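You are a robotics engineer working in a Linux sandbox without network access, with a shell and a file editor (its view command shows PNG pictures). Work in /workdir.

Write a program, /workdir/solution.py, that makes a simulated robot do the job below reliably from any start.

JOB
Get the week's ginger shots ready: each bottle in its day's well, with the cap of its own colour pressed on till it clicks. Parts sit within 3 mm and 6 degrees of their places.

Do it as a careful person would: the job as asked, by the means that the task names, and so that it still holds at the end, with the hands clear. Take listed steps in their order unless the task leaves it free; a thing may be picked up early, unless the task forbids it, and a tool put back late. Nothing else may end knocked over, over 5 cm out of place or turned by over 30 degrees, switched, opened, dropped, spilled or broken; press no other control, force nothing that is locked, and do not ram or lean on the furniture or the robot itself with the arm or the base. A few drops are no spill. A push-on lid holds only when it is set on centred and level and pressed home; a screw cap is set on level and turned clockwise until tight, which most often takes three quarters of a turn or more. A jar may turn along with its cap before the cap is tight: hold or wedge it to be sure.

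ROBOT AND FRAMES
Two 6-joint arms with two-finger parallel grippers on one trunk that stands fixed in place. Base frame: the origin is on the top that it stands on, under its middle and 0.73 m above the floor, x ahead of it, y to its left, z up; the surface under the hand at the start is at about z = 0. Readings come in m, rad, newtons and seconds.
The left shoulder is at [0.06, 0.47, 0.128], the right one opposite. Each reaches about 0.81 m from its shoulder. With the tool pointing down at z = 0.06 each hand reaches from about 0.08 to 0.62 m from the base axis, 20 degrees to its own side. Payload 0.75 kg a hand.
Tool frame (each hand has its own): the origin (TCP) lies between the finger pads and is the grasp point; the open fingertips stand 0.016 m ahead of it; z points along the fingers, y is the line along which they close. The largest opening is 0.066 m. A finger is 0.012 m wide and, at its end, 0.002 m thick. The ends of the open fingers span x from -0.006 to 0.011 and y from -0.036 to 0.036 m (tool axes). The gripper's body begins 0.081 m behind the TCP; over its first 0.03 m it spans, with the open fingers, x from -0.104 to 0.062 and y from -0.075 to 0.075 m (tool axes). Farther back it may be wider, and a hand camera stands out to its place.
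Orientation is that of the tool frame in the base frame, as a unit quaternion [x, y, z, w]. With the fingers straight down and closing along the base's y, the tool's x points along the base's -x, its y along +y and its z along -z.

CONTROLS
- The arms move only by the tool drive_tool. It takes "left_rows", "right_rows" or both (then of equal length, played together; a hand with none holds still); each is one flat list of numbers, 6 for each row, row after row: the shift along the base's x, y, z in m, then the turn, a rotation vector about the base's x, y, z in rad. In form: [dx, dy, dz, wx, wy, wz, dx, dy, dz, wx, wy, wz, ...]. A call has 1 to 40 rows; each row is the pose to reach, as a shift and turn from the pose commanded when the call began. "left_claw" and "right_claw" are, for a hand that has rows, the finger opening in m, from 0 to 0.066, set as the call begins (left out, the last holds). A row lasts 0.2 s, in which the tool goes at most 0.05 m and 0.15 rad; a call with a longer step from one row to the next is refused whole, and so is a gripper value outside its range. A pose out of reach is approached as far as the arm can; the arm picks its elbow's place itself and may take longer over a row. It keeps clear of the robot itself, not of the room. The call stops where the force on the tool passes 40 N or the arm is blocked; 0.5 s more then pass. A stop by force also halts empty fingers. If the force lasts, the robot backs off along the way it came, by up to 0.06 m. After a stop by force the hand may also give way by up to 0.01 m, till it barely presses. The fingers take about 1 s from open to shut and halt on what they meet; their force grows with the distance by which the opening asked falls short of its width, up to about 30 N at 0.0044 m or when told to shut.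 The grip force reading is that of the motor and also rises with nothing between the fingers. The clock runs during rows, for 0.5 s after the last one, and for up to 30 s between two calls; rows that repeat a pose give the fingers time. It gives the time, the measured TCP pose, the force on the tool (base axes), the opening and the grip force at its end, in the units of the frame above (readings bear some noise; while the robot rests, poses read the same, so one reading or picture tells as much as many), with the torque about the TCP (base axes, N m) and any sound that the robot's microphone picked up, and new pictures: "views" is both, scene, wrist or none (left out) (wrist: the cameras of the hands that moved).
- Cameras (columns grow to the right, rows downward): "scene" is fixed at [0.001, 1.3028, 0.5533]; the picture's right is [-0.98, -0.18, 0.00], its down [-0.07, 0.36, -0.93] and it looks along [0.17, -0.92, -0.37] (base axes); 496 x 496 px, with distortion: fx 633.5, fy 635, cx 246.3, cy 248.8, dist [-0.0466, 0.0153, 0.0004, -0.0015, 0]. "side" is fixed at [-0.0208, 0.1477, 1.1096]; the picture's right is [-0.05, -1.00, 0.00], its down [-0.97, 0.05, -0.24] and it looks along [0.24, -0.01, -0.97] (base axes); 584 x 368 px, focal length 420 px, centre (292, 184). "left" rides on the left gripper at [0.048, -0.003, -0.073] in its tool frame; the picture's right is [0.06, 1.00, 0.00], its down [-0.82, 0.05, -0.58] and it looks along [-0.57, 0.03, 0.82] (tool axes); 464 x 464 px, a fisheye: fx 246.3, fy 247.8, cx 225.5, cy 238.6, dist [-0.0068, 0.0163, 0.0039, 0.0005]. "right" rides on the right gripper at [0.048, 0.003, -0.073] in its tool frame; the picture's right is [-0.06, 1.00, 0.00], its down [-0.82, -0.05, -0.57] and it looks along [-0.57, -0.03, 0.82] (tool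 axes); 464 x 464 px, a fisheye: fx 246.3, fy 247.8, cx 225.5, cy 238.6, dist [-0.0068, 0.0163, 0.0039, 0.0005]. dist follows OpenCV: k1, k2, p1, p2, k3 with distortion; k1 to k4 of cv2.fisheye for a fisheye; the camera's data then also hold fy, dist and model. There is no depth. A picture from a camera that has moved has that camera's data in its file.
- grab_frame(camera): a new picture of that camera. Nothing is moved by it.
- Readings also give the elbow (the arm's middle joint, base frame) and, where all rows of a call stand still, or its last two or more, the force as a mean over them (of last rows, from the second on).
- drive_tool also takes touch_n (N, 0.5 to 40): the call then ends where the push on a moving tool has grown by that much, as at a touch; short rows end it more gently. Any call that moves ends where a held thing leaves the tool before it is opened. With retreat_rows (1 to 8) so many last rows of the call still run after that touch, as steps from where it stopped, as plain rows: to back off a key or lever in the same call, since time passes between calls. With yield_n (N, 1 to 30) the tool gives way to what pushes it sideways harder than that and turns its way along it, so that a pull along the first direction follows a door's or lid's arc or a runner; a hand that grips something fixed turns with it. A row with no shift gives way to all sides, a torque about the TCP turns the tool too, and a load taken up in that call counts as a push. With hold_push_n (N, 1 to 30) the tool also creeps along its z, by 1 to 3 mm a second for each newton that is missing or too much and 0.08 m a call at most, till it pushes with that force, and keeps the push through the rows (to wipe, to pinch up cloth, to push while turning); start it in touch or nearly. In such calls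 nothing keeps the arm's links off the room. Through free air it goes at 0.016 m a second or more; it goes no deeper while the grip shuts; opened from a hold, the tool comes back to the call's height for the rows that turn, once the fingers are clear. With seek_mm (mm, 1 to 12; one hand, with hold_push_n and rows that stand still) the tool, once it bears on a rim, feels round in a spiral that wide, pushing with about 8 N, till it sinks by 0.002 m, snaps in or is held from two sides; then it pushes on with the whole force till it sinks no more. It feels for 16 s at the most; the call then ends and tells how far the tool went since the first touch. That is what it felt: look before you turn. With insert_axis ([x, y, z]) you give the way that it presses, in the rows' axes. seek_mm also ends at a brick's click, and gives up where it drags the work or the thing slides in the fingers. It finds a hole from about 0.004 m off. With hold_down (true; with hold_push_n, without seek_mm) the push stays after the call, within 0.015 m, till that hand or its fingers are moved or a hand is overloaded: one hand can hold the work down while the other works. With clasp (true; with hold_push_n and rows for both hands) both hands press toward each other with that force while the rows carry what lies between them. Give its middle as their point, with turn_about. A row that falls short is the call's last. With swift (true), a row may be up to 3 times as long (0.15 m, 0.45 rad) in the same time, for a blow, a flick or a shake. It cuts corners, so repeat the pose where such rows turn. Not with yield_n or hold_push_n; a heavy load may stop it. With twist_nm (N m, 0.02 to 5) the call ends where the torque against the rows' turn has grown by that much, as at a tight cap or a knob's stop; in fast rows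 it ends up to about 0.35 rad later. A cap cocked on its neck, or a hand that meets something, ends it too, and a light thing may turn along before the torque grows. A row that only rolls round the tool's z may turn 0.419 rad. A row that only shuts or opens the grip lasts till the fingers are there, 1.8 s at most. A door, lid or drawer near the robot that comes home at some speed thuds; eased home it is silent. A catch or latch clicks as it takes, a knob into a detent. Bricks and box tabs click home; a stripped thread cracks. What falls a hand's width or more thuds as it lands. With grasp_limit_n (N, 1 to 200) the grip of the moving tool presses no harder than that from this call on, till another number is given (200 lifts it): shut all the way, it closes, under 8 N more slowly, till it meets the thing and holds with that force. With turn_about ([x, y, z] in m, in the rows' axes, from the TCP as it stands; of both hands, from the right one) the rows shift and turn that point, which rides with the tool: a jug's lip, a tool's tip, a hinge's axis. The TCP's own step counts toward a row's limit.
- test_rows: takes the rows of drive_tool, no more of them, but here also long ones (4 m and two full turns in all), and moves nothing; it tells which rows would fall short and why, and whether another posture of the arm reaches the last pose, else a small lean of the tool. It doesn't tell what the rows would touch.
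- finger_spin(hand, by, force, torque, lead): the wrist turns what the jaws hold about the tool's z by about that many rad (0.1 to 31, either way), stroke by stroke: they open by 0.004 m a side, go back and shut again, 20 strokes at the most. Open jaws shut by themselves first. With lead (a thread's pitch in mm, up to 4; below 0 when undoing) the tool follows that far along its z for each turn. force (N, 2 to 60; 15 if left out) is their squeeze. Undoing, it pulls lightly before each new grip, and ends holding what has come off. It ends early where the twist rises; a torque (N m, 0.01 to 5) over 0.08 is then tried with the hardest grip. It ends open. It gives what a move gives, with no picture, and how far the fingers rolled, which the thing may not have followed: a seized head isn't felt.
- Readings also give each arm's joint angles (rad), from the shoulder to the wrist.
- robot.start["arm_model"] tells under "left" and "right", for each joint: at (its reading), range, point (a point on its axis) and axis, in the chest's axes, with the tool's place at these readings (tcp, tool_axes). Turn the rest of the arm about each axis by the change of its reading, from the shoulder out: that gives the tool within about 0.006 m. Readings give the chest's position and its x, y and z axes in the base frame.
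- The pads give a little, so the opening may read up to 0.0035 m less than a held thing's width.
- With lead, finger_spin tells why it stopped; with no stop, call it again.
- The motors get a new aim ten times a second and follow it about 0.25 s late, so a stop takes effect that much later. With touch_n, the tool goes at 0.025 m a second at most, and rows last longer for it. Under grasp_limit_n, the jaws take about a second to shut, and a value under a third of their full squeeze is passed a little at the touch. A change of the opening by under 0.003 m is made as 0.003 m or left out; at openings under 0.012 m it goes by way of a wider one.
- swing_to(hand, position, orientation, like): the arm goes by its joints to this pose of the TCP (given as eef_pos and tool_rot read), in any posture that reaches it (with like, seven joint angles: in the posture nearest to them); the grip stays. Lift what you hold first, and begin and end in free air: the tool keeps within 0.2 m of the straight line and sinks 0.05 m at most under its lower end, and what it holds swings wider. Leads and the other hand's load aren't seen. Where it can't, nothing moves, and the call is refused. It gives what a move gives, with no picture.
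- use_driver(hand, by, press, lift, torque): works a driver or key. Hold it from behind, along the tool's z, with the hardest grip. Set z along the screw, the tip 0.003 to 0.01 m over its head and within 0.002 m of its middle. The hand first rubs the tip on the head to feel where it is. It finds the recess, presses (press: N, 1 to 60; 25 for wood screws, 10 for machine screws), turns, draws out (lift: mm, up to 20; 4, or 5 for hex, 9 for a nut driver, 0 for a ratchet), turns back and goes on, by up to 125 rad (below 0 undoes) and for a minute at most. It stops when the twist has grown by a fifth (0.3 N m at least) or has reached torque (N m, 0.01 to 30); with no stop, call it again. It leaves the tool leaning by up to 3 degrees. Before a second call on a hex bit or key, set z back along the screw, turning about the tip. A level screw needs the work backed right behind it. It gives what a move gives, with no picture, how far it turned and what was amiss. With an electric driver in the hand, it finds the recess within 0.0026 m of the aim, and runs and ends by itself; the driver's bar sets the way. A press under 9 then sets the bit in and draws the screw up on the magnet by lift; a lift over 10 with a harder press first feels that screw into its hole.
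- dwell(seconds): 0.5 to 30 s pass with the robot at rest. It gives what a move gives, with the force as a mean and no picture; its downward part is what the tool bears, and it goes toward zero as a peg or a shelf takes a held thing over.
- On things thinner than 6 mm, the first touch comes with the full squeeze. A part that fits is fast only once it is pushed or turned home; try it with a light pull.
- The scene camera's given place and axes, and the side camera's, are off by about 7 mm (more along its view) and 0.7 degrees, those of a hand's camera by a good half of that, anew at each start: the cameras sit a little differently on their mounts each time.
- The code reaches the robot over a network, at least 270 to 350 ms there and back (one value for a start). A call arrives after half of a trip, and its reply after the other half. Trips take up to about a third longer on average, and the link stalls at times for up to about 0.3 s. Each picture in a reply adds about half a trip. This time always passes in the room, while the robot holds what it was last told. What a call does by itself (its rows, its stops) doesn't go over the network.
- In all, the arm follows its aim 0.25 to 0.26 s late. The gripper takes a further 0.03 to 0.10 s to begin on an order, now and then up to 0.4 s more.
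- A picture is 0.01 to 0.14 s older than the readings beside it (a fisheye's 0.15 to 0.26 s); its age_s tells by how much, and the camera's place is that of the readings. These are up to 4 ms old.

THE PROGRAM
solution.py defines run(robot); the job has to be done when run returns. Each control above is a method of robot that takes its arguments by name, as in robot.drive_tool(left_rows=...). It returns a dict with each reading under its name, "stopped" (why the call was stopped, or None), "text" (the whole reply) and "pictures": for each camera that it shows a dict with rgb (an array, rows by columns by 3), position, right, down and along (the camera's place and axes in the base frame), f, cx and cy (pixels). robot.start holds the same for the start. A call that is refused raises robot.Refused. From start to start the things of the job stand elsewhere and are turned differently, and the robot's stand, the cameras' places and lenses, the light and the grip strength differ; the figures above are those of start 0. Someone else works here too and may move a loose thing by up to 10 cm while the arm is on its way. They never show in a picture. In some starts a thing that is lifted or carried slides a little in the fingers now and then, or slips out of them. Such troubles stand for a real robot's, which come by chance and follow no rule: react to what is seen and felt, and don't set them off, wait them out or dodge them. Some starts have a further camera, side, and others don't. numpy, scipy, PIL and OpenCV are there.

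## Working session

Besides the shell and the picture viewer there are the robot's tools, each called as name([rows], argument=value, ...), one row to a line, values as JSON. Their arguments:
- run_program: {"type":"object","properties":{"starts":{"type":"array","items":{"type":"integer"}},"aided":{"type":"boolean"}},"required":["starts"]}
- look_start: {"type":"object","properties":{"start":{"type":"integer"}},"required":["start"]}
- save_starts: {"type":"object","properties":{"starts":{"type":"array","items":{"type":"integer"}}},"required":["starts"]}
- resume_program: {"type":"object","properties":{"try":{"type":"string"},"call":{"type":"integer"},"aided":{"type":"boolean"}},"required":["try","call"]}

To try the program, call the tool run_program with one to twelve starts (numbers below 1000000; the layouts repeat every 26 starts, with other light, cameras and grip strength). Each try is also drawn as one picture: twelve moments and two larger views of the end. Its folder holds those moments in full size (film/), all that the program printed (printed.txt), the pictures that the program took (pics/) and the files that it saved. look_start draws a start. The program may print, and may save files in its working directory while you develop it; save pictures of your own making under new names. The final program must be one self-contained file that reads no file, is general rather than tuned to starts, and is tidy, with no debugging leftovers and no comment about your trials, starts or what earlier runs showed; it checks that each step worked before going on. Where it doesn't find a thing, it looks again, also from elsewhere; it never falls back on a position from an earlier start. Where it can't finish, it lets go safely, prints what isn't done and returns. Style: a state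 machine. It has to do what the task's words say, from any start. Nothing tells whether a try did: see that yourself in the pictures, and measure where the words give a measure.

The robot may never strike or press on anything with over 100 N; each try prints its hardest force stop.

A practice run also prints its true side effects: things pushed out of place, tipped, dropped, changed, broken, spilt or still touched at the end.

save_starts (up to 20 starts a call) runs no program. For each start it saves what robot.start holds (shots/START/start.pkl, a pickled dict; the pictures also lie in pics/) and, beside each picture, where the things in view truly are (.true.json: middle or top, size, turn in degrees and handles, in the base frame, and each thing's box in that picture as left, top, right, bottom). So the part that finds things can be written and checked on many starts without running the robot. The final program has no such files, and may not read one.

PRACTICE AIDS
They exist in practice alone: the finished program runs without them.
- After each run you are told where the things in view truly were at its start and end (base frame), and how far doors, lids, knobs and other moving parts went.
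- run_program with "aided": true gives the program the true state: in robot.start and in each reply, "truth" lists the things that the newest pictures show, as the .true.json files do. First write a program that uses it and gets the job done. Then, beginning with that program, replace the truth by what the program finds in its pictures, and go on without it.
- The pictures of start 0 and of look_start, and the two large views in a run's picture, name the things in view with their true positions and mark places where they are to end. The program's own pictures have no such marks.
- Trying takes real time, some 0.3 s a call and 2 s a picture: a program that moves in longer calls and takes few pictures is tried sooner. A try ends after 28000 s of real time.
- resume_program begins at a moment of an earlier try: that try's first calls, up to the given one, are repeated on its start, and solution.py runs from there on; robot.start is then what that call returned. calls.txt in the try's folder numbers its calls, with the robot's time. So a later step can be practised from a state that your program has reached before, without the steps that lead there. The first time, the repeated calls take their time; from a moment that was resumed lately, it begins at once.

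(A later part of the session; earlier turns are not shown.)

```bash
cd /workdir && cat src/e_room.py src/f_eyes.py
```

```text
# ---------------------------------------------------------------- the robot's bulk

MAST_FOOT = np.array([0.0, 0.0, 0.09, 0.048])
MAST_POLE = np.linspace([0.0, 0.0, 0.05, 0.03], [-0.15, 0.0, 0.55, 0.03], 18)


def hand_bulk(opening):
    """Spheres (x, y, z, radius) that fill out the gripper, in tool axes."""
    rows = [(x, side * (opening / 2 + min(0.48 * t, 0.04)), FINGERTIP[2] - t, 0.002)
            for side in (-1, 1) for t in (0.001, 0.012, 0.025, 0.04, 0.055, 0.07, 0.085)
            for x in (-0.368 * min(t, 0.07), 0.007 + 0.187 * t)]
    rows += [(x, y, -0.096, 0.015) for x in (-0.02, 0.015) for y in np.linspace(-0.06, 0.06, 7)]
    rows += [(x, y, -0.097, 0.016) for x in (-0.09, -0.07, -0.05) for y in (-0.012, 0.012)]
    rows += [(0.048, 0, z, 0.02) for z in (-0.08, -0.1)] + [(-0.09, 0, -0.125, 0.03)]
    rows += [(0, 0, z, 0.045) for z in (-0.135, -0.165, -0.2, -0.23)]
    return np.array(rows)


def placed(pose, spheres):
    return np.c_[pose(spheres[:, :3]), spheres[:, 3]]


def link_bulk(arm, pose):
    """Spheres along the upper arm and along the forearm."""
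    q = arm.angles(pose) * arm.signs
    rise = q[1] + arm.crank
    elbow = arm.shoulder + about_z(q[0]) @ [np.sin(rise), 0, np.cos(rise)] * arm.upper
    return (np.linspace([*arm.shoulder, 0.06], [*elbow, 0.05], 8),
            np.linspace([*elbow, 0.05], [*arm.wrist(pose), 0.035], 10))


def rods(spheres):
    """Solids that cover a chain of spheres."""
    ball = np.concatenate([circle(8), circle(8)[:, ::-1], np.roll(circle(8), 1, 1)])
    shells = spheres[:, None, :3] + spheres[:, None, 3:] * ball
    return list(np.concatenate([shells[:-1], shells[1:]], 1))


def robot_solids(arms, poses, looking):
    """What the robot and its mast may hide from the hand that is looking."""
    solids = rods(MAST_POLE) + [upright(MAST_FOOT, MAST_FOOT[3] + 0.004, 0, MAST_FOOT[2])]
    for hand, arm in arms.items():
        upper, fore = link_bulk(arm, poses[hand])
        solids += [upright(arm.shoulder, 0.108, 0, 0.01), upright(arm.shoulder, 0.065, 0, 0.15)] + rods(upper)
        if hand != looking:
            solids += rods(fore) + rods(placed(poses[hand], hand_bulk(OPEN)))
    return solids


# ---------------------------------------------------------------- planning

AREA, MAP_CELL = ((-0.3, -0.8), (0.85, 0.8)), 0.01
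HOVER, CARRY, HIGH = 0.135, 0.13, 0.285
LEANS = np.radians([0, 12, -12, 24, -24, 36, -36])
LEAN_COSTS = (LEANS / np.where(LEANS > 0, 0.35, 0.25)) ** 2
TWISTS = np.radians(np.arange(-150, 151, 15))
# Ways to carry a fallen part: the hand's lean as it grips, and the quarter turns that it then tips the part by.
TIPPINGS = [(np.radians(lean), tip) for lean, tip in ((52, 1), (-38, -1), (0, 0), (20, 0), (-20, 0))]


def parked(hand):
    return stance((0.26, 0.52 * side_of(hand), HIGH), 0)


def cylinder_gap(points, cylinders):
    """Each point's distance to the nearest of some upright cylinders (x, y, top, radius)."""
    aside = norm(points[..., None, :2] - cylinders[:, :2]) - cylinders[:, 3]
    above = points[..., None, 2] - cylinders[:, 2]
    return (np.hypot(np.maximum(aside, 0), np.maximum(above, 0)) + np.minimum(np.maximum(aside, above), 0)).min(-1)


def sphere_gap(points, spheres):
    return (cdist(points.reshape(-1, 3), spheres[:, :3]) - spheres[:, 3]).min(1).reshape(points.shape[:-1])


def shortfall(value, wanted, scale):
    return (np.maximum(wanted - value, 0) / scale) ** 2


@dataclass
class Leg:
    """One carry: which hand takes the part how, and where to; no `spot` means to its place.

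    A fallen part rests at `tilt` as seen along the heading, and is left at `end_tilt` and `end_heading`.
    """
    hand: str
    heading: float
    lean: float
    spot: np.ndarray
    risk: float
    tilt: int = 0
    end_tilt: int = 0
    end_heading: float = None


def fallen_grip(kind, place, heading, lean, tilt):
    return stance(place + kind.top(tilt) / 2 * UP + kind.grip_depth * hand_axes(heading, lean)[:, 2], heading, lean)


class Room:
    """What stands on the table, and moves that keep clear of it."""

    def __init__(self, rig):
        self.rig = rig
        self.places = {}    # where the parts on the table are
        self.fallen = {}    # (heading, tilt) of those that aren't upright
        self.failures = []  # (hand, pose) where a step didn't work
        self.filled, self.capped = set(), set()
        self.cells = floor_grid(*AREA, MAP_CELL)
        self.bare = np.zeros(self.cells.shape[:2])
        self.walls = np.ones(self.cells.shape[:2])

    @property
    def stand(self):
        return self.rig.calibration.stand()

    def seat(self, kind, day):
        """Where a part's foot is when the part is in its place."""
        return self.stand(well_centre(day, WELL_FLOOR if kind is BOTTLE else CAP_SEAT))

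    def put(self, part, place, heading=0.0, tilt=0):
        self.forget(part)
        self.places[part] = place
        if tilt:
            self.fallen[part] = (heading + np.pi, 1) if tilt == 3 else (heading, tilt)

    def forget(self, part):
        self.places.pop(part, None)
        self.fallen.pop(part, None)

    def pose_of(self, part):
        heading, tilt = self.fallen.get(part, (0.0, 0))
        return Pose(self.places[part], about_z(heading)) @ part[0].resting(tilt)

    def bottles(self):
        """The feet of the upright bottles."""
        return ([foot for part, foot in self.places.items() if part[0] is BOTTLE and part not in self.fallen]
                + [self.seat(BOTTLE, day) for day in self.filled])

    def in_the_way(self):
        return [(*foot[:2], foot[2], foot[2] + 0.088, 0.019) for foot in self.bottles()]

    def off_stand(self, points, margin):
        return (abs(self.stand.inverse()(points)[..., :2]) > np.add(STAND_HALF, margin)).any(-1)

    def map_table(self, views):
        """Finds where the table is bare; all else that isn't known is taken as a tall wall."""
        known = stand_blocks(self.stand) + [bottle_solid(foot) for foot in self.bottles()]
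        known += [part[0].solid(self.pose_of(part)) for part in self.places]
        bare, seen = np.zeros((2,) + self.bare.shape, bool)
        for view in views:
            pixels = view.project(self.cells)
            shown = (sample(blanked(view, view.mask, known), pixels) > 0.99) & (norm(self.cells - view.pose.p) < 0.65)
            rgb = sample(view.balanced, pixels)
            red, blue = np.moveaxis(tints(rgb) - tints(TABLE_COLOUR), -1, 0)
            bare |= shown & (abs(red) < 0.04) & (blue > -0.05) & (blue < 0.2) & (rgb[..., 1] > 0.36)
            seen |= shown
        walls = ndimage.binary_closing(ndimage.binary_opening(seen & ~bare, np.ones((4, 4))), np.ones((5, 5)))
        self.walls = MAP_CELL * (ndimage.distance_transform_edt(~walls) - ndimage.distance_transform_edt(walls))
        for foot in self.places.values():
            bare |= norm(self.cells - foot) < 0.035
        self.bare = MAP_CELL * ndimage.distance_transform_edt(bare)

    @staticmethod
    def read_map(values, points):
        index = np.moveaxis((points[..., :2] - AREA[0]) / MAP_CELL, -1, 0)
        return ndimage.map_coordinates(values, index, order=1, mode="nearest")

    def gap(self, points, without=()):
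        """Each point's distance to the stand, the parts and the robot's feet."""
        rows = [MAST_FOOT]
        for arm in self.rig.arms.values():
            x, y, _ = arm.shoulder
            rows += [(x, y, 0.077, 0.111), (x, y, 0.2, 0.06), (x - 0.14, y, 0.09, 0.07)]
        things = {**self.places, **{(BOTTLE, day): self.seat(BOTTLE, day) for day in self.filled},
                  **{(CAP, day): self.seat(CAP, day) for day in self.capped}}
        for part in set(things) - set(without):
            kind, (x, y, z) = part[0], things[part]
            if part in self.fallen:
                axis = self.pose_of(part)(np.outer(np.linspace(0.009, kind.height - 0.009, 5), UP))
                rows += [(*point[:2], 2 * kind.radius, kind.radius) for point in axis]
            else:
                rows += [(x, y, z + min(kind.height, 0.062), kind.radius), (x, y, z + kind.height, NECK_RADIUS)]
        outside = abs(self.stand.inverse()(points)) - [*STAND_HALF, STAND_TOP]
        to_stand = norm(np.maximum(outside, 0)) + np.minimum(outside.max(-1), 0)
        return np.minimum(to_stand, cylinder_gap(points, np.array(rows)))

    def risks(self, hand, poses, bulk, without=()):
        """A measure for each pose of how near it comes to touching something or to the reach's end."""
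        arm, idle = self.rig.arms[hand], other(hand)
        risks = shortfall(np.array([arm.slack(pose) for pose in poses]), 0.04, 0.008)
        within = np.flatnonzero(risks < 60)
        if len(within):
            body = np.array([placed(poses[i], bulk) for i in within])
            whole = np.concatenate([body, [link_bulk(arm, poses[i])[1] for i in within]], 1)
            far_arm = np.concatenate([*link_bulk(self.rig.arms[idle], parked(idle)), placed(parked(idle), hand_bulk(OPEN))[::3]])
            things = (self.gap(body[..., :3], without) - body[..., 3]).min(1)
            robot = (sphere_gap(whole[..., :3], np.concatenate([MAST_POLE, far_arm])) - whole[..., 3]).min(1)
            walls = (np.maximum(self.read_map(self.walls, body), body[..., 2] - 0.26) - body[..., 3]).min(1)
            risks[within] += shortfall(things, 0.022, 0.007) + shortfall(robot, 0.03, 0.009) + shortfall(walls, 0.02, 0.025)
        for failed in (pose for each, pose in self.failures if each == hand):
            risks += [norm(pose.p - failed.p) < 0.025 and np.trace(pose.R.T @ failed.R) > 2.7 for pose in poses]
        return risks

    def site_risks(self, hand, part, foot, opening):
        """The risk of taking or leaving a part at `foot`, for each lean and twist."""
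        kind, day = part
        arm, low = self.rig.arms[hand], foot[2] + kind.grip_height
        heights = low, low + 0.03, max(CARRY + kind.grip_height, low + 0.06)
        poses = [stance(at_height(foot, z), arm.bearing(foot) + twist, lean) for lean in LEANS for twist in TWISTS for z in heights]
        risks = self.risks(hand, poses, hand_bulk(opening), [part, (BOTTLE, day)] if foot[2] > STAND_TOP else [part])
        return risks.reshape(len(LEANS), len(TWISTS), 3).max(2) + LEAN_COSTS[:, None] + 0.05 * TWISTS ** 2

    def viewpoint(self, hand, target, heading, height=HOVER):
        """A safe pose, turned about toward `heading`, from which the camera sees the target at a slant: (cost, pose)."""
        others = [each for each in self.in_the_way() if norm(each[:2] - target[:2]) > 0.02]
        poses, costs = [], []
        for twist, lean, ahead in itertools.product(TWISTS, LEANS[LEANS > -0.3], (0.15, 0.3, 0.5)):
            facing = self.rig.arms[hand].bearing(target) + twist
            pose, forward = stance(at_height(target, height), facing, lean), about_z(facing)[:, 0]
            sight = target - pose(CAMERA)
            poses.append(pose.shifted(forward * (sight @ forward + sight[2] * np.tan(lean + ahead))))
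            costs.append(2 * wrap(facing - heading) ** 2 + ((ahead - 0.3) / 0.2) ** 2 + ((lean + ahead - 0.52) / 0.17) ** 2
                         + 6 * hidden_by(poses[-1](CAMERA), target[None], others)[0])
        costs = np.array(costs) + 2 * self.risks(hand, poses, hand_bulk(OPEN))
        return costs.min(), poses[np.argmin(costs)]

    def free_spots(self, part, hands, count, reach=0.51, elbow_room=0.085):
        """Free places on the table that all of these hands can reach, the best first."""
        spots = floor_grid((0.06, -0.55), (0.46, 0.55), 0.01).reshape(-1, 3)
        span = np.max([norm((spots - self.rig.arms[hand].shoulder)[:, :2]) for hand in hands], 0)
        room = np.minimum(self.gap(spots + 0.01 * UP, [part]), self.read_map(self.walls, spots) - 0.03)
        merit = np.minimum(room, elbow_room) - 0.7 * np.maximum(span - reach, 0)
        merit[(room < 0.036) | (self.read_map(self.bare, spots) < 0.025)] = -np.inf
        chosen = []
        while len(chosen) < count and merit.max() > -np.inf:
            chosen.append(spots[np.argmax(merit)])
            merit[norm(spots - chosen[-1]) < 0.04] = -np.inf
        return chosen

    def plan(self, part, may_relay):
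        """The first leg of the safest way to bring a part to its place."""
        if part in self.fallen:
            return self.plan_righting(part)
        kind, foot = part[0], self.places[part]
        here, there = ({hand: self.site_risks(hand, part, place, opening) for hand in HANDS}
                       for place, opening in ((foot, kind.opening), (self.seat(*part), release_opening(kind))))

        def best_leg(starts, ends, start, spot):
            legs = []
            for hand in HANDS:
                total = starts[hand].min(1) + ends[hand].min(1)
                lean = np.argmin(total)
                heading = self.rig.arms[hand].bearing(start) + TWISTS[np.argmin(starts[hand][lean])]
                legs.append(Leg(hand, heading, LEANS[lean], spot, total[lean]))
            return min(legs, key=lambda leg: leg.risk)

        best = best_leg(here, there, foot, None)
        for spot in self.free_spots(part, HANDS, 5) if may_relay else ():
            if best.risk > 4.0:
                between = {hand: self.site_risks(hand, part, spot, kind.opening) for hand in HANDS}
                leg = best_leg(here, between, foot, spot)
                leg.risk = max(leg.risk, best_leg(between, there, spot, None).risk) + 2.5
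                best = min(best, leg, key=lambda each: each.risk)
        return best

    def plan_righting(self, part):
        """The first leg of the safest way to stand a fallen part up."""
        kind, (heading, tilt) = part[0], self.fallen[part]
        spots = [self.places[part]] + self.free_spots(part, HANDS, 2)
        spots += [spot for hand in HANDS for spot in self.free_spots(part, [hand], 3, 0.42, 0.13)]
        headings = heading + np.radians(np.arange(0, 360, 15))
        starts = [(0, 1), (12, 3)] if tilt == 1 else [(index, 2) for index in range(24)]

        @functools.cache
        def risks(hand, spot, lean, lying):
            grips = [fallen_grip(kind, spots[spot], each, lean, lying) for each in headings]
            poses = [grip.shifted(z * UP) for grip in grips for z in (0, 0.03, CARRY)]
            twists = wrap(headings - self.rig.arms[hand].bearing(spots[spot]))
            return self.risks(hand, poses, hand_bulk(kind.opening), [part]).reshape(-1, 3).max(1) + 0.05 * twists ** 2

        def next_risks(spot, tilt):
            """What it takes to right the part from lying there, for each heading."""
            back, ahead = (np.min([risks(hand, spot, lean, 1) for hand in HANDS], 0) for lean, _ in TIPPINGS[:2])
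            return 2.5 + np.roll(np.minimum(ahead, np.roll(back, 12)), 12 * (tilt == 3))

        legs = []
        for hand, (lean, tip), spot, (index, tilt) in itertools.product(HANDS, TIPPINGS, range(len(spots)), starts):
            end_tilt = (tilt + tip) % 4
            if end_tilt != 2:
                ends = risks(hand, spot, lean - tip * QUARTER, end_tilt % 2) + (next_risks(spot, end_tilt) if end_tilt else 0)
                risk = risks(hand, 0, lean, tilt % 2)[index] + ends.min() + 0.1 * abs(lean)
                legs.append(Leg(hand, headings[index], lean, spots[spot], risk, tilt, end_tilt, headings[np.argmin(ends)]))
        return min(legs, key=lambda leg: leg.risk)

    def easiest(self, parts):
        """The first of the parts that is easy to bring to its place, else the least hard: (part, leg)."""
        options = []
        for may_relay in (False, True):
            for part in parts:
                options.append((part, self.plan(part, may_relay)))
                if options[-1][1].risk < 1.5:
                    return options[-1]
            best = min(options, key=lambda option: option[1].risk)
            if best[1].risk < 4.0:
                break
        return best

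    def route(self, hand, goal, bulk):
        """The poses to pass through on the safest way to the goal."""
        arm, start = self.rig.arms[hand], self.rig.pose(hand)

        def cost(stops):
            poses = [pose for a, b in zip([start] + stops, stops) for pose in line(arm, a, b, 0.025)]
            return self.risks(hand, poses, bulk).max() + 0.02 * len(poses), len(poses)

        direct, count = cost([goal])
        if direct - 0.02 * count < self.risks(hand, [start, goal], bulk).max() + 0.5:
            return [goal]
        routes = [[goal]]
        for (x, y), z, end in itertools.product([(0.22, 0.15), (0.22, 0.3), (0.13, 0.22), (0.3, 0.42), (0.32, 0.25)],
                                                (0.19, 0.25, 0.3), (start, goal)):
            via, (heading, tilt) = np.array([x, y * side_of(hand), z]), attitude(end.R)
            routes.append([Pose(via, hand_axes(heading + arm.bearing(via) - arm.bearing(end.p)) @ turn(tilt)), goal])
        return min(routes, key=lambda stops: cost(stops)[0])


def release_opening(kind):
    return 2 * kind.radius + 0.016


# ---------------------------------------------------------------- keeping track by sight

class Eyes:
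    """Takes pictures with the hands and keeps the calibration and the room up to date."""

    def __init__(self, rig, room):
        self.rig, self.room, self.calibration = rig, room, rig.calibration
        self.table = {}

    def masked(self, shot):
        view = self.calibration.view(shot)
        view.mask = blanked(view, view.mask, robot_solids(self.rig.arms, shot.poses, shot.hand))
        return view

    def coloured(self, view, hand):
        view.balanced = balance(view, self.table[hand])
        view.paints = paints(view.balanced)
        return view

    def views(self, shots):
        views = [self.masked(shot) for shot in shots]
        for hand in HANDS:
            if hand not in self.table:
                self.table[hand] = table_colour([view for view, shot in zip(views, shots) if shot.hand == hand])
        return [self.coloured(view, shot.hand) for view, shot in zip(views, shots)]

    def find_stand(self, shots):
        """Looks for the stand anywhere on the table and takes the place that most pictures agree on."""
        middle, angles = Pose(np.array([0.22, 0, 0]), np.eye(3)), np.radians(np.arange(0, 360, 8))
        matches = [match_stand(self.masked(shot), middle, 0.36, angles, cell=0.006) for shot in shots]

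        def support(match):
            apart = np.array([match[1].step_to(pose) for _, pose in matches])
            agree = (norm(apart[:, :3]) < 0.04) & (abs(apart[:, 5]) < 0.2)
            return match[0] + agree @ np.square([score for score, _ in matches])

        self.calibration.reset_stand(max(matches, key=support)[1])
        shots = sorted(shots, key=lambda shot: norm(shot.read.p - self.room.stand.p))
        return sum(self.learn(shot, self.masked(shot), 0.04) for shot in shots) >= 2

    def learn(self, shot, view, distance=0.0):
        """Learns from the stand if the picture shows it, within `distance` of where it should be."""
        stand, match = self.room.stand, None
        if norm((view.pose.p - stand.p)[:2]) > 0.45:
            return False
        if distance:
            score, match = match_stand(view, stand, distance, np.radians(np.arange(-8, 9, 2)), self.room.in_the_way())
            if score < 0.4:
                return False
        return self.calibration.learn_from_stand(shot, view, list(self.room.filled), self.room.in_the_way(), match)

    def look(self, hand, hiding=()):
        """A new view from a hand; `hiding` are the solids that it holds."""
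        shot = self.rig.shoot(hand)
        view = self.masked(shot)
        mask, view.mask = view.mask, blanked(view, view.mask, hiding)
        view.shows_stand = self.learn(shot, view)
        view.mask = mask
        view.tool = view.pose @ view.mount.inverse()
        return self.coloured(view, hand)

    def spot(self, views, wanted, centre=None):
        """Finds the wanted parts on the table, or near `centre`, and notes their places."""
        room, found = self.room, {}
        low, high = ((-0.18, -0.68), (0.66, 0.68)) if centre is None else (centre[:2] - 0.16, centre[:2] + 0.16)
        feet = floor_grid(low, high, 0.003 if centre is None else 0.002).reshape(-1, 3)
        feet = feet[room.off_stand(feet, 0.008)]
        seated = [bottle_solid(room.seat(BOTTLE, day)) for day in room.filled]
        bottles = find_bottles(views, feet, seated) if any(kind is BOTTLE for kind, _ in wanted) else []
        caps = find_caps(views, feet, stand_blocks(room.stand) + seated + [bottle_solid(foot) for foot, _ in bottles])
        for kind, finds in ((BOTTLE, bottles), (CAP, caps)):
            days = [day for each, day in wanted if each is kind]
            for (foot, look), day in itertools.product(finds, days):
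                if (kind, day) in room.places:
                    moved = norm(room.places[kind, day] - foot)
                    look[day] += 0.25 if moved < 0.02 else -0.1 if moved < 0.13 else -1
            found.update({(kind, day): foot for day, foot in name_them(finds, days, 0.4 if kind is BOTTLE else 0.6).items()})
        room.places.update(found)
        return found

    def mouth(self, view, day):
        """Where the mouth of a bottle in that day's well is, if the view shows one."""
        guess = Pose(self.room.seat(BOTTLE, day), np.eye(3))
        pose, fit = fit_part(view, mouth_outline, day, guess, [0.002, 0.002, 0.0005, 0.005, 0.005])
        return pose(BOTTLE_HEIGHT * UP) if fit > 0.55 and norm(pose.p - guess.p) < 0.008 else None

    def in_place(self, view, kind, day):
        return (paint_shows(view, kind, day, self.room.seat(kind, day)) > 0.3
                and (kind is CAP or self.mouth(view, day) is not None))
```

```bash
cd /workdir && cat src/g_job.py
```

```text
# ---------------------------------------------------------------- the job

TOUR = [(0.26, 0.48, -90), (0.26, 0.43, -120), (0.14, 0.18, -120), (0.22, 0.18, -90),
        (0.26, 0.33, -60), (0.26, 0.33, -30), (0.24, 0.40, 0)]
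MOST_TRIES, MOST_SEARCHES, MOST_MISSES, MOST_RELEASES, MOST_TAMPS, MOST_REFUSALS = 10, 8, 4, 4, 3, 5
FIRM_PUSH, HARD_PUSH = 24.0, 34.0


class State(Enum):
    SURVEY = auto()
    CALIBRATE = auto()
    CHOOSE = auto()
    SEARCH = auto()
    APPROACH = auto()
    LOOK_AROUND = auto()
    GRASP = auto()
    CARRY = auto()
    ALIGN = auto()
    LOWER = auto()
    PRESS = auto()
    RELEASE = auto()
    TAMP = auto()
    CHECK = auto()
    RETRY = auto()
    PUT_BACK = auto()
    SET_DOWN = auto()
    DROPPED = auto()
    FINISH = auto()
    DONE = auto()


class Job:
    """Each state has a method of its name that does one step, checks it and gives the next state."""

    def __init__(self, robot):
        self.rig = Rig(robot)
        self.room = Room(self.rig)
        self.eyes = Eyes(self.rig, self.room)
        self.parts = [(kind, day) for kind in (BOTTLE, CAP) for day in range(7)]
        self.tries = dict.fromkeys(self.parts, 0)
        self.shots, self.searches = [], 0
        self.missing = set()     # parts that are needed and whose places aren't known
        self.doubts = set()      # parts taken to be in their places without proof
        self.part = self.leg = None
        self.misses = []         # the headings at which putting the load down failed
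        self.tamps = 0
        self.clicks = 0          # the clicks heard before the part was taken
        self.stand_seen = False
        self.last_seen = None    # where the part was on the table
        self.load = None         # the held part's pose in the tool's axes
        self.entry = None        # where the load's foot meets the table, the well's rim or the bottle's mouth
        self.heading = None      # how the hand is turned there
        self.free_strain = None  # the arm's strain before the load touched down

    def run(self, state=State.SURVEY):
        refusals = 0
        while state is not State.DONE and refusals < MOST_REFUSALS:
            try:
                state = getattr(self, state.name.lower())()
            except self.rig.robot.Refused as refusal:
                print(f"A move was refused: {refusal}")
                refusals += 1
                state = State.PUT_BACK if self.load else State.CHOOSE if self.room.places else State.FINISH
        for kind, day in self.parts:
            if day not in self.days_done(kind) or (kind, day) in self.doubts:
                verdict = "Not sure of" if (kind, day) in self.doubts else "Not done"
                print(f"{verdict}: the {COLOURS[day]} {kind.name} for {DAYS[day]}.")

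    # -- what is at hand

    @property
    def hand(self):
        return self.leg.hand

    @property
    def kind(self):
        return self.part[0]

    @property
    def day(self):
        return self.part[1]

    def days_done(self, kind):
        return self.room.filled if kind is BOTTLE else self.room.capped

    def to_do(self):
        return [(kind, day) for kind, day in self.parts if day not in self.days_done(kind)]

    def holding(self):
        return self.rig.opening(self.hand) > 1.2 * self.kind.radius

    def foot(self):
        return self.rig.pose(self.hand)(self.load.p)

    def goal(self):
        """Where the load's foot is to end on this leg."""
        return self.room.seat(*self.part) if self.leg.spot is None else self.leg.spot

    def bulk(self, hand):
        spheres = hand_bulk(self.rig.opening(hand))
        if self.load is None:
            return spheres
        heights = np.arange(0.01, self.kind.height, 0.015)
        return np.r_[spheres, placed(self.load, np.c_[np.outer(heights, UP), 0 * heights + self.kind.radius])]

    # -- moves

    def travel(self, hand, goal, **options):
        return self.rig.go(hand, *self.room.route(hand, goal, self.bulk(hand)), **options)

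    def rise(self, hand, height):
        """Straight up until the fingertips are at this height."""
        for _ in range(3):
            lack = height - self.rig.pose(hand)(FINGERTIP)[2]
            if lack < 0.008 or not self.rig.step(hand, np.r_[lack * UP, 0, 0, 0]):
                break

    def park(self, hand):
        if norm(self.rig.pose(hand).p - parked(hand).p) > 0.04:
            self.rise(hand, HOVER)
            self.travel(hand, parked(hand), claw=OPEN)

    def come_down(self, pose, point, *heights):
        """Down to a pose by way of some heights above it, then exactly over it with a point of the tool."""
        return (all(self.rig.close_in(self.hand, pose.shifted(height * UP)) for height in heights + (0.0,))
                and self.rig.centre(self.hand, point, pose(point)))

    def bear_down(self, pose, depth):
        """Commands the tool that much lower and back onto the vertical through `pose`.  Gives how far it sank."""
        before = self.rig.pose(self.hand).p[2]
        self.rig.close_in(self.hand, Pose(at_height(pose.p, before - depth), pose.R), stride=0.006)
        return before - self.rig.pose(self.hand).p[2]

    def let_go(self):
        if self.rig.opening(self.hand) < release_opening(self.kind) - 0.003:
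            self.rig.grip(self.hand, release_opening(self.kind))
        self.load = None
        self.rise(self.hand, HOVER + 0.01)
        self.rig.grip(self.hand, OPEN)

    def look_at(self, target, heading, height=HOVER):
        self.travel(self.hand, self.room.viewpoint(self.hand, target, heading, height)[1], claw=OPEN)
        return self.eyes.look(self.hand)

    def tour(self, hand, offset=0.0):
        """Pictures of the table from above a hand's half."""
        shots = []
        for x, y, heading in TOUR:
            heading = (np.radians(heading) + 6 * offset) * side_of(hand)
            self.travel(hand, stance((x + offset, y * side_of(hand), HIGH), heading), claw=OPEN)
            shots.append(self.rig.shoot(hand))
        self.park(hand)
        return shots

    def next_tours(self):
        """Tours with both hands, each time from somewhat other places."""
        offset = (0.0, 0.04, -0.04)[self.searches % 3]
        self.searches += 1
        self.shots = self.tour("left", offset) + self.tour("right", offset)

    # -- getting to know the table

    def survey(self):
        for hand in HANDS:
            arm, pose = self.rig.arms[hand], self.rig.pose(hand)
            out = (pose.p - arm.shoulder) * [1, 1, 0]
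            above = at_height(arm.shoulder + unit(out) * min(norm(out), 0.42), HIGH + 0.02)
            self.rig.go(hand, Pose(above, pose.R), parked(hand), claw=OPEN)
        self.rig.calibration.reset_stand(Pose(np.array([2.0, 0, 0]), np.eye(3)))
        self.next_tours()
        for shot in self.shots:
            self.rig.calibration.learn_from_fingers(shot)
        if not self.eyes.find_stand(self.shots):
            return State.SURVEY if self.searches < MOST_SEARCHES else State.FINISH
        self.take_stock()
        return State.CALIBRATE

    def take_stock(self):
        views = self.eyes.views(self.shots)
        self.room.places.clear()
        for kind, day in self.eyes.spot(views, self.to_do() + list(self.doubts)):
            self.days_done(kind).discard(day)
            self.doubts.discard((kind, day))
        self.room.map_table(views)

    def calibrate(self):
        """Each hand looks at the stand from close by, turned and leaning in several ways."""
        for hand in HANDS:
            arm, side = self.rig.arms[hand], side_of(hand)
            for twist, lean, z in ((0, 0, 0.2), (1.4, 0, 0.15), (0.3, 0.4, 0.16), (-1.4, 0, 0.15), (-0.6, 0.35, 0.2), (-2.4, 0, 0.17)):
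                targets = self.room.stand([(x, y, z) for x in (-0.1, -0.05, 0, 0.05, 0.1) for y in (-0.05, 0, 0.05)])
                out = (targets - arm.shoulder) * [1, 1, 0]
                tips = targets - unit(out) * np.maximum(norm(out) - 0.46 - 0.1 * lean, 0)[:, None]
                poses = [stance(tip, arm.bearing(tip) + twist * side, lean) for tip in tips]
                risks = self.room.risks(hand, poses, hand_bulk(OPEN))
                best = np.argmin(risks + 10 * norm(tips - self.room.stand.p))
                if risks[best] < 2 and self.travel(hand, poses[best]):
                    shot = self.rig.shoot(hand)
                    self.eyes.learn(shot, self.eyes.masked(shot), 0.04)
                    self.shots.append(shot)
            self.park(hand)
        self.take_stock()
        return State.CHOOSE

    def choose(self):
        """Takes the next part, a cap only when its bottle is in, and plans its way."""
        ready = [part for part in self.to_do()
                 if self.tries[part] < MOST_TRIES and (part[0] is BOTTLE or part[1] in self.room.filled)]
        missed_before, self.missing = self.missing, set(ready) - set(self.room.places)
        ready = [part for part in ready if part not in self.missing]
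        if self.missing - (missed_before if ready else set()) and self.searches < MOST_SEARCHES:
            return State.SEARCH
        if not ready:
            return State.FINISH
        self.part, self.leg = self.room.easiest(sorted(ready, key=lambda part: part != self.part))
        self.tries[self.part] += 1
        self.last_seen = self.room.places[self.part]
        self.park(other(self.hand))
        return State.APPROACH

    def search(self):
        """Looks over the whole table again."""
        if self.searches >= MOST_SEARCHES:
            return State.CHOOSE
        for hand in HANDS:
            self.park(hand)
        self.next_tours()
        if sum(self.eyes.learn(shot, self.eyes.masked(shot)) for shot in self.shots) < 2:
            self.eyes.find_stand(self.shots)
        self.take_stock()
        return State.CHOOSE

    # -- picking up

    def approach(self):
        """Makes sure from close by that the part is still there."""
        view = self.look_at(self.last_seen + self.kind.height / 2 * UP, self.leg.heading)
        found = self.eyes.spot([view], self.to_do(), self.last_seen)
        if self.part not in found:
            return State.LOOK_AROUND
        return State.GRASP if norm(found[self.part] - self.last_seen) < 0.015 else State.CHOOSE

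    def look_around(self):
        """Looks for the part from several sides of where it was."""
        self.room.places.pop(self.part, None)
        bearing, views = self.rig.arms[self.hand].bearing(self.last_seen), []
        self.rise(self.hand, HOVER)
        for twist in (0, 1.6, -1.6):
            views.append(self.look_at(self.last_seen, bearing + twist, 0.2))
            if self.part in self.eyes.spot(views, self.to_do(), self.last_seen):
                break
        return State.CHOOSE

    def grasp(self):
        """Measures the part from just above it, grips it and lifts it."""
        hand, kind, heading, lean = self.hand, self.kind, self.leg.heading, self.leg.lean
        foot = self.room.places[self.part]
        self.travel(hand, stance(at_height(foot, HOVER), heading, lean), claw=kind.opening)
        pose = None
        if self.come_down(stance(at_height(foot, kind.height + 0.012), heading, lean), FINGERTIP, 0.015):
            pose = self.measure(Pose(foot, about_z(heading)))
        if pose is None or not self.come_down(stance(pose.p + kind.grip_height * UP, heading, lean), FINGERTIP, 0.009):
            self.rise(hand, HOVER)
            return State.CHOOSE
        self.rig.grip(hand, 0.0)
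        if abs(self.rig.opening(hand) - 2 * kind.radius) > 0.005:
            self.let_go()
            return State.CHOOSE
        self.load = self.rig.pose(hand).inverse() @ pose
        self.load.p[1] = 0
        del self.room.places[self.part]
        self.misses, self.tamps, self.clicks = [], 0, self.rig.clicks
        self.rise(hand, CARRY + kind.grip_height)
        return State.CARRY if self.see_load() else State.DROPPED

    def measure(self, guess):
        view = self.eyes.look(self.hand)
        pose, fit = fit_part(view, self.kind.outline, self.day, guess, [0.004, 0.004, 0.002, 0.005, 0.005])
        return self.as_reached(view) @ pose if fit > 0.55 and paint_shows(view, *self.part, pose.p) > 0.3 else None

    def as_reached(self, view):
        """From where the view shows things to where the tool has to go for them."""
        return self.rig.pose(self.hand) @ view.tool.inverse()

    def view_of_load(self):
        held = self.rig.pose(self.hand) @ self.load
        return self.eyes.look(self.hand, [held(upright(np.zeros(3), self.kind.radius + 0.003, 0, self.kind.height))])

    def see_load(self):
        """Looks how the part lies in the fingers.  Gives the view, or None if the part is gone."""
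        if not self.holding():
            return None
        view = self.view_of_load()
        best, guess = 0.5, view.tool @ self.load
        for spreads in ([0.001, 0.0007, 0.002, 0.005, 0.015], [0.003, 0.001, 0.005, 0.01, 0.08]):
            if best < 0.85:
                pose, fit = fit_part(view, self.kind.outline, self.day, guess, spreads)
                if fit > best:
                    best, self.load = fit + 0.12, view.tool.inverse() @ pose
        return view if self.holding() else None

    def dropped(self):
        """The part has left the fingers: it is looked for under the hand."""
        self.last_seen = at_height(self.foot(), 0)
        self.let_go()
        over_its_place = norm((self.last_seen - self.room.seat(*self.part))[:2]) < 0.01
        return State.CHECK if over_its_place else State.LOOK_AROUND

    # -- putting down

    def tool_for(self, foot, heading):
        """The tool's pose that has the load upright with its foot there."""
        tool = Pose(foot, np.eye(3)) @ self.load.inverse()
        return Pose(foot, about_z(heading - attitude(tool.R)[0])) @ self.load.inverse()

    def heading_for(self, foot):
        """The safest heading for leaving the load there, if possible not one that has failed."""
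        headings = self.rig.arms[self.hand].bearing(foot) + TWISTS
        without = [(BOTTLE, self.day)] if self.kind is CAP else []
        risks = [self.room.risks(self.hand, [self.tool_for(at_height(foot, z), heading) for heading in headings],
                                 hand_bulk(release_opening(self.kind)), without) for z in (foot[2], foot[2] + 0.03, CARRY)]
        failed = sum(abs(wrap(headings - miss)) < 0.6 for miss in self.misses)
        return headings[np.argmin(np.max(risks, 0) + 0.05 * TWISTS ** 2 + 0.4 * failed)]

    def carry(self):
        """Brings the load over its goal and looks where exactly it has to go."""
        capping = self.kind is CAP and self.leg.spot is None
        self.heading = self.heading_for(self.goal())
        aside = about_z(self.heading) @ [max(0.022 - 0.06 * self.leg.lean, 0), 0, 0.008] if capping else 0
        arrived = self.travel(self.hand, self.tool_for(at_height(self.goal(), CARRY) + aside, self.heading), stride=0.025)
        view = self.see_load()
        if not view:
            return State.DROPPED
        self.stand_seen = view.shows_stand
        if self.leg.spot is not None:
            self.entry = self.leg.spot
        elif capping:
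            mouth = self.eyes.mouth(view, self.day)
            if mouth is None:
                self.doubts.add((BOTTLE, self.day))
                return State.RETRY
            self.doubts.discard((BOTTLE, self.day))
            self.entry = self.as_reached(view)(mouth)
        else:
            self.entry = self.as_reached(view)(at_height(self.goal(), STAND_TOP))
        return State.ALIGN if arrived else State.RETRY

    def align(self):
        """Holds the load upright just above its entry and looks once more."""
        came = self.come_down(self.tool_for(self.entry + 0.009 * UP, self.heading), self.load.p, 0.012)
        view = self.see_load()
        if not view:
            return State.DROPPED
        if self.kind is BOTTLE and self.leg.spot is None:
            came = came and (view.shows_stand or self.stand_seen)
            self.entry = self.as_reached(view)(at_height(self.goal(), STAND_TOP))
        if came and self.come_down(self.tool_for(self.entry + 0.004 * UP, self.heading), self.load.p):
            return State.LOWER
        return State.RETRY

    def lower(self):
        """Lowers the load until it rests, and checks that it got all the way down."""
        pose, floor = self.tool_for(self.entry, self.heading), self.goal()[2]
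        self.free_strain, rest, owed = self.rig.strain(self.hand), self.rig.push(self.hand), 0.0
        for _ in range(int((self.foot()[2] - floor) / 0.007) + 10):
            depth = np.clip(self.foot()[2] - floor, 0.003, 0.007)
            owed = max(owed + depth - self.bear_down(pose, depth), 0)
            gap = self.foot()[2] - floor
            if not self.holding() or owed > (0.005 if gap < 0.004 else 0.012) or self.rig.push(self.hand) > rest + 12:
                break
        if not self.holding():
            return State.DROPPED
        down = gap < 0.008
        if down and self.kind is CAP and self.leg.spot is None:
            return State.PRESS
        self.rig.ease(self.hand, self.free_strain)
        if not down and self.leg.spot is None:
            for _ in range(5):
                if self.foot()[2] < self.entry[2] - 0.003:
                    self.bear_down(pose, -0.008)
            return State.RETRY
        return State.RELEASE

    def clings(self):
        """Whether the part has gone aside with one of the opened fingers."""
        view = self.view_of_load()
        pose, fit = fit_part(view, self.kind.outline, self.day, view.tool @ self.load, [0.002, 0.005, 0.002, 0.05, 0.02])
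        aside = view.tool.inverse()(pose(self.kind.grip_height * UP))[1]
        return fit < 0.4 or abs(aside) + self.kind.radius > self.rig.opening(self.hand) / 2 - 0.003

    def release(self):
        """Opens the fingers and leaves.  While the part clings to one, they first shut and open again."""
        foot = at_height(self.foot(), 0)
        for _ in range(MOST_RELEASES):
            self.rig.grip(self.hand, release_opening(self.kind))
            if not self.clings():
                break
            self.rig.grip(self.hand, 0.0)
        self.let_go()
        if self.leg.spot is None:
            return State.CHECK
        self.room.places[self.part] = foot
        return State.CHOOSE if len(self.misses) < MOST_MISSES else State.SEARCH

    def retry(self):
        """Lifts the load clear for another go."""
        if not self.holding():
            return State.DROPPED
        self.misses.append(self.heading)
        self.rise(self.hand, CARRY + self.kind.grip_height)
        return {MOST_MISSES: State.PUT_BACK, 2 * MOST_MISSES: State.SET_DOWN}.get(len(self.misses), State.CARRY)

    def put_back(self):
        """Takes the load back to where it stood, to begin anew."""
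        self.leg.spot = self.last_seen
        return State.CARRY

    def set_down(self):
        """Lowers the load straight down from where it is."""
        self.leg.spot = self.entry = at_height(self.foot(), 0)
        self.heading = attitude(self.rig.pose(self.hand).R)[0]
        return State.LOWER

    def push_home(self, force):
        """Pushes straight down, harder step by step, till the cap clicks or the force is reached."""
        pose, rest = self.rig.pose(self.hand), self.rig.push(self.hand)
        for _ in range(18):
            spent = self.rig.push(self.hand) > rest + force or self.rig.readings["stopped"]
            if self.clicked() or spent or self.rig.pose(self.hand).p[2] < pose.p[2] - 0.006:
                break
            self.bear_down(pose, 0.004)
        self.rig.ease(self.hand, self.free_strain)

    def clicked(self):
        return self.rig.clicks > self.clicks

    def press(self):
        """Presses the held cap home."""
        self.push_home(FIRM_PUSH)
        return State.RELEASE

    def tamp(self):
        """Presses on the cap's top with the fingers shut."""
        self.tamps += 1
        top = self.room.seat(*self.part) + CAP_HEIGHT * UP
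        self.travel(self.hand, stance(at_height(top, HOVER), self.heading, self.leg.lean), claw=0.0)
        if self.come_down(stance(top + 0.007 * UP, self.heading, self.leg.lean), FINGERTIP, 0.01):
            self.free_strain = self.rig.strain(self.hand)
            self.bear_down(self.rig.pose(self.hand), 0.007)
            self.push_home(HARD_PUSH)
        self.rise(self.hand, HOVER + 0.01)
        self.rig.grip(self.hand, OPEN)
        return State.CHECK

    def check(self):
        """Looks whether the part is in its place, if need be from other sides."""
        seat = self.room.seat(*self.part)
        seen = self.eyes.in_place(self.eyes.look(self.hand), *self.part)
        for twist in (0, 1.6, -1.6):
            heading = self.rig.arms[self.hand].bearing(seat) + twist
            seen = seen or self.eyes.in_place(self.look_at(seat + self.kind.height * UP, heading, 0.16), *self.part)
        loose = self.kind is CAP and not self.clicked()
        if seen and loose and self.tamps < MOST_TAMPS:
            return State.TAMP
        self.days_done(self.kind).add(self.day)
        if loose or not seen:
            self.doubts.add(self.part)
        return State.CHOOSE if seen else State.SEARCH

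    def finish(self):
        for hand in HANDS:
            self.park(hand)
        return State.DONE


def run(robot):
    Job(robot).run()
```

```bash
cd /workdir && cat dev.py ed.py seg.sh e2.py ok.py build.sh
```

```text
"""Development wrapper: logs states, calls and fits to log.txt, pictures to log.pkl and snapshots to snaps.pkl."""
import pickle,time,traceback,core,os,copy
from core import *
np.set_printoptions(precision=1,suppress=True,linewidth=200)
def enc(p): return p and (p[0].name,p[1])
def dec(p): return p and (BOTTLE if p[0]=='bottle' else CAP,p[1])
def snapshot(job,state):
    j={k:v for k,v in job.__dict__.items() if k not in('rig','room','eyes','parts','shots','say','T','R','save','M') and not callable(v) or isinstance(v,Pose)}
    j['part']=enc(j['part']); j['tries']={enc(k):v for k,v in j['tries'].items()}; j['missing']={enc(k) for k in j['missing']}; j['doubts']={enc(k) for k in j['doubts']}
    r=job.rig; m=job.room
    return copy.deepcopy((state,j,r.calibration.x,r.calibration.P,r.aim,r.trail,r.clicks,{enc(k):v for k,v in m.places.items()},m.filled,m.capped,job.eyes.table))+(m.walls,m.bare)
def restore(job,snap):
    r=job.rig; m=job.room
    state,j,r.calibration.x,r.calibration.P,r.aim,r.trail,r.clicks,pl,m.filled,m.capped,job.eyes.table,m.walls,m.bare=snap
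    m.places={dec(k):v for k,v in pl.items()}; j['part']=dec(j['part']); j['tries']={dec(k):v for k,v in j['tries'].items()}; j['missing']={dec(k) for k in j.get('missing',())}; j['doubts']={dec(k) for k in j.get('doubts',())}; j['misses']=j['misses'] or []; job.__dict__.update(j); return State[state]
def instrument(robot,Job=None,first=None,n0=0):
    f=open('log.txt','w'); L=[]; T={}; S={}; notes=[]; first=first or robot.start
    def say(*a): print(*a,file=f,flush=True)
    class R:
        start=first; n=n0; Refused=robot.Refused
        def __getattr__(s,name):
            def call(**kw):
                r=getattr(robot,name)(**kw); R.n+=1
                for t in r.get('truth') or []: T[t['name']]=t
                h='left' if 'left_rows' in kw else 'right'
                tip=job.rig.calibration.true_pose(h,tool_reading(r,h)); ld=job.load
                if r['stopped'] or (r.get('heard') and 'snap' not in str(r['heard'])): notes.append(f"{R.n} {str(r['stopped'])[17:90]} {r.get('heard') or ''}")
                say(f"  {R.n} {h[0]} n{len(kw.get(h+'_rows',[]))//6} {'tip' if ld is None else 'foot'}",tip(FINGERTIP if ld is None else ld.p)*1e3,'F',np.round(r[h+'_force']).astype(int),'op',round(r[h+'_opening']*1e3),*(['tilt',np.degrees((tip.R@ld.R)[:2,2])] if ld is not None else []),r['stopped'] or '',r.get('heard') or '','PIC' if r.get('pictures') else '')
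                if r.get('pictures'): L.append((R.n,h,enc(job.part),{k:v for k,v in r.items() if k!='text'},job.rig.calibration.x.copy(),ld))
                R.clock=r['clock']
                return r
            return call
    job=(Job or core.Job)(R()); job.say=say; job.T=T; job.R=R; job.rig.readings=robot.start; seq=[]
    for t in robot.start.get('truth') or []: T[t['name']]=t
    def truth(part):
        t=T.get(f"{COLOURS[part[1]]} {'shot bottle' if part[0] is BOTTLE else 'bottle cap'}"); return t and (t['centre'],t['tilt'])
    for st in State:
        nm=st.name.lower()
        if hasattr(job,nm):
            def w(fn=getattr(job,nm),nm=nm):
                S.setdefault(R.n,snapshot(job,nm.upper())); seq.append(nm)
                t=time.process_time(); say('>>',nm.upper(),R.n,job.part and job.part[0].name+' '+COLOURS[job.part[1]] if nm!='choose' else ''); r=fn()
                if nm=='choose' and job.leg: say('   leg',job.leg.hand,round(np.degrees(job.leg.heading)),round(np.degrees(job.leg.lean)),job.leg.spot is not None and job.leg.spot*1e3,round(job.leg.risk,1))
                if nm in('survey','calibrate','search'): say('   places',' '.join(k[0].name[0]+str(k[1])+':%d,%d'%tuple((v-(truth(k) or [0])[0])[:2]*1e3) for k,v in sorted(job.room.places.items(),key=lambda i:(i[0][0].name,i[0][1]))),'stand',job.rig.calibration.x[24:]*[1e3,1e3,57.3])
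                usual={'survey':'CALIBRATE','calibrate':'CHOOSE','choose':'APPROACH FINISH','approach':'GRASP','grasp':'CARRY','carry':'ALIGN','align':'LOWER','lower':'PRESS RELEASE','press':'RELEASE','release':'CHECK CHOOSE','check':'CHOOSE','finish':'DONE','look_around':'CHOOSE','search':'CHOOSE','dropped':'LOOK_AROUND','retry':'CARRY'}
                if r.name not in usual.get(nm,''): notes.append(f"{R.n} {nm}>{r.name} {job.part and job.part[0].name[0]+str(job.part[1])}")
                say('<<',r.name,f'cpu {time.process_time()-t:.1f}',job.part and truth(job.part) or ''); return r
            setattr(job,nm,w)
    cl=job.clings
    def clings():
        r=cl()
        if r: notes.append(f"{R.n} CLINGS")
        return r
    job.clings=clings
    fp=core.fit_part.__dict__.get('orig',core.fit_part)
    def fit(view,edges,day,guess,spreads):
        p,q=fp(view,edges,day,guess,spreads); d=guess.inverse()@p
        say('   fit','cap' if edges is cap_outline else 'mouth' if edges is mouth_outline else 'bottle',round(q,2),'d',d.p*1e3,np.degrees(turn_of(d.R))[:2],'at',p.p*1e3,'tool',view.tool.inverse()(p.p)*1e3,'stand',getattr(view,'shows_stand',None),*[int(x) for x in getattr(view,'fit',())]); return p,q
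    fit.orig=fp; core.fit_part=fit
    def save():
        pickle.dump((first,L,job.eyes.table,job.room.walls,job.room.bare),open('log.pkl','wb')); pickle.dump((first,S),open('snaps.pkl','wb'))
        print('clicks',job.rig.clicks,'|',' ; '.join(notes)[:900])
    job.save=save
    return job
def guarded(job,fn):
    try: fn()
    except Exception: job.say(traceback.format_exc()); print(traceback.format_exc()[-600:])
    finally: job.save()
def run(robot,Job=None):
    job=instrument(robot,Job); guarded(job,job.run)
def resumed(robot,rundir,n,Job=None):
    first,S=pickle.load(open(f'/workdir/runs/{rundir}/snaps.pkl','rb')); job=instrument(robot,Job,first,n); return job,restore(job,S[n])
def resume(robot,rundir,n,Job=None):
    job,state=resumed(robot,rundir,n,Job); guarded(job,lambda:job.run(state))
def sub(p,*pairs):
    s=open('/workdir/'+p).read()
    for a,b in zip(pairs[::2],pairs[1::2]):
        assert a in s,(p,a); s=s.replace(a,b)
    open('/workdir/'+p,'w').write(s)
# usage: seg.sh rundir from to
awk -v a=$2 -v b=$3 '/^  [0-9]+ /{n=$1} n>=a&&n<=b' runs/$1/log.txt | sed -E 's/ +/ /g; s/\[ /[/g; s/ stand (True|False)/ \1/; s/cpu [0-9.]+//' | cut -c1-${4:-135}
from dev import *
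def run(robot):
    job,state=resumed(robot,'016_start100',215); job.rig.aim={h:job.rig.reading(h) for h in HANDS}
    def f():
        job.release(); job.clicks=job.rig.clicks; job.tamps=2
        print(job.check()); print(job.tamp())
    guarded(job,f)
"""Per-run summary from the log: release offsets and fits."""
import sys,glob,re,numpy as np
for f in sorted(glob.glob(f'runs/{sys.argv[1]}*/log.txt')):
    st=None; F={}; Y=[]
    for l in open(f):
        if l.startswith('>>'): st=l.split()[1]
        m=re.match(r'   fit (\w+) ([\d.]+) d .* tool \[(.*)\]',l)
        if m:
            F.setdefault((st[:3],m[1][0]),[]).append(float(m[2]))
            if st=='RELEASE': Y.append(abs(float(m[3].split()[1])))
    print(f.split('/')[1],' '.join(f'{k[0]}.{k[1]}:{min(v):.2f}' for k,v in F.items() if min(v)<0.6),'relY',max(Y,default=0))
cat /workdir/src/[a-z]_*.py > /workdir/core.py
```

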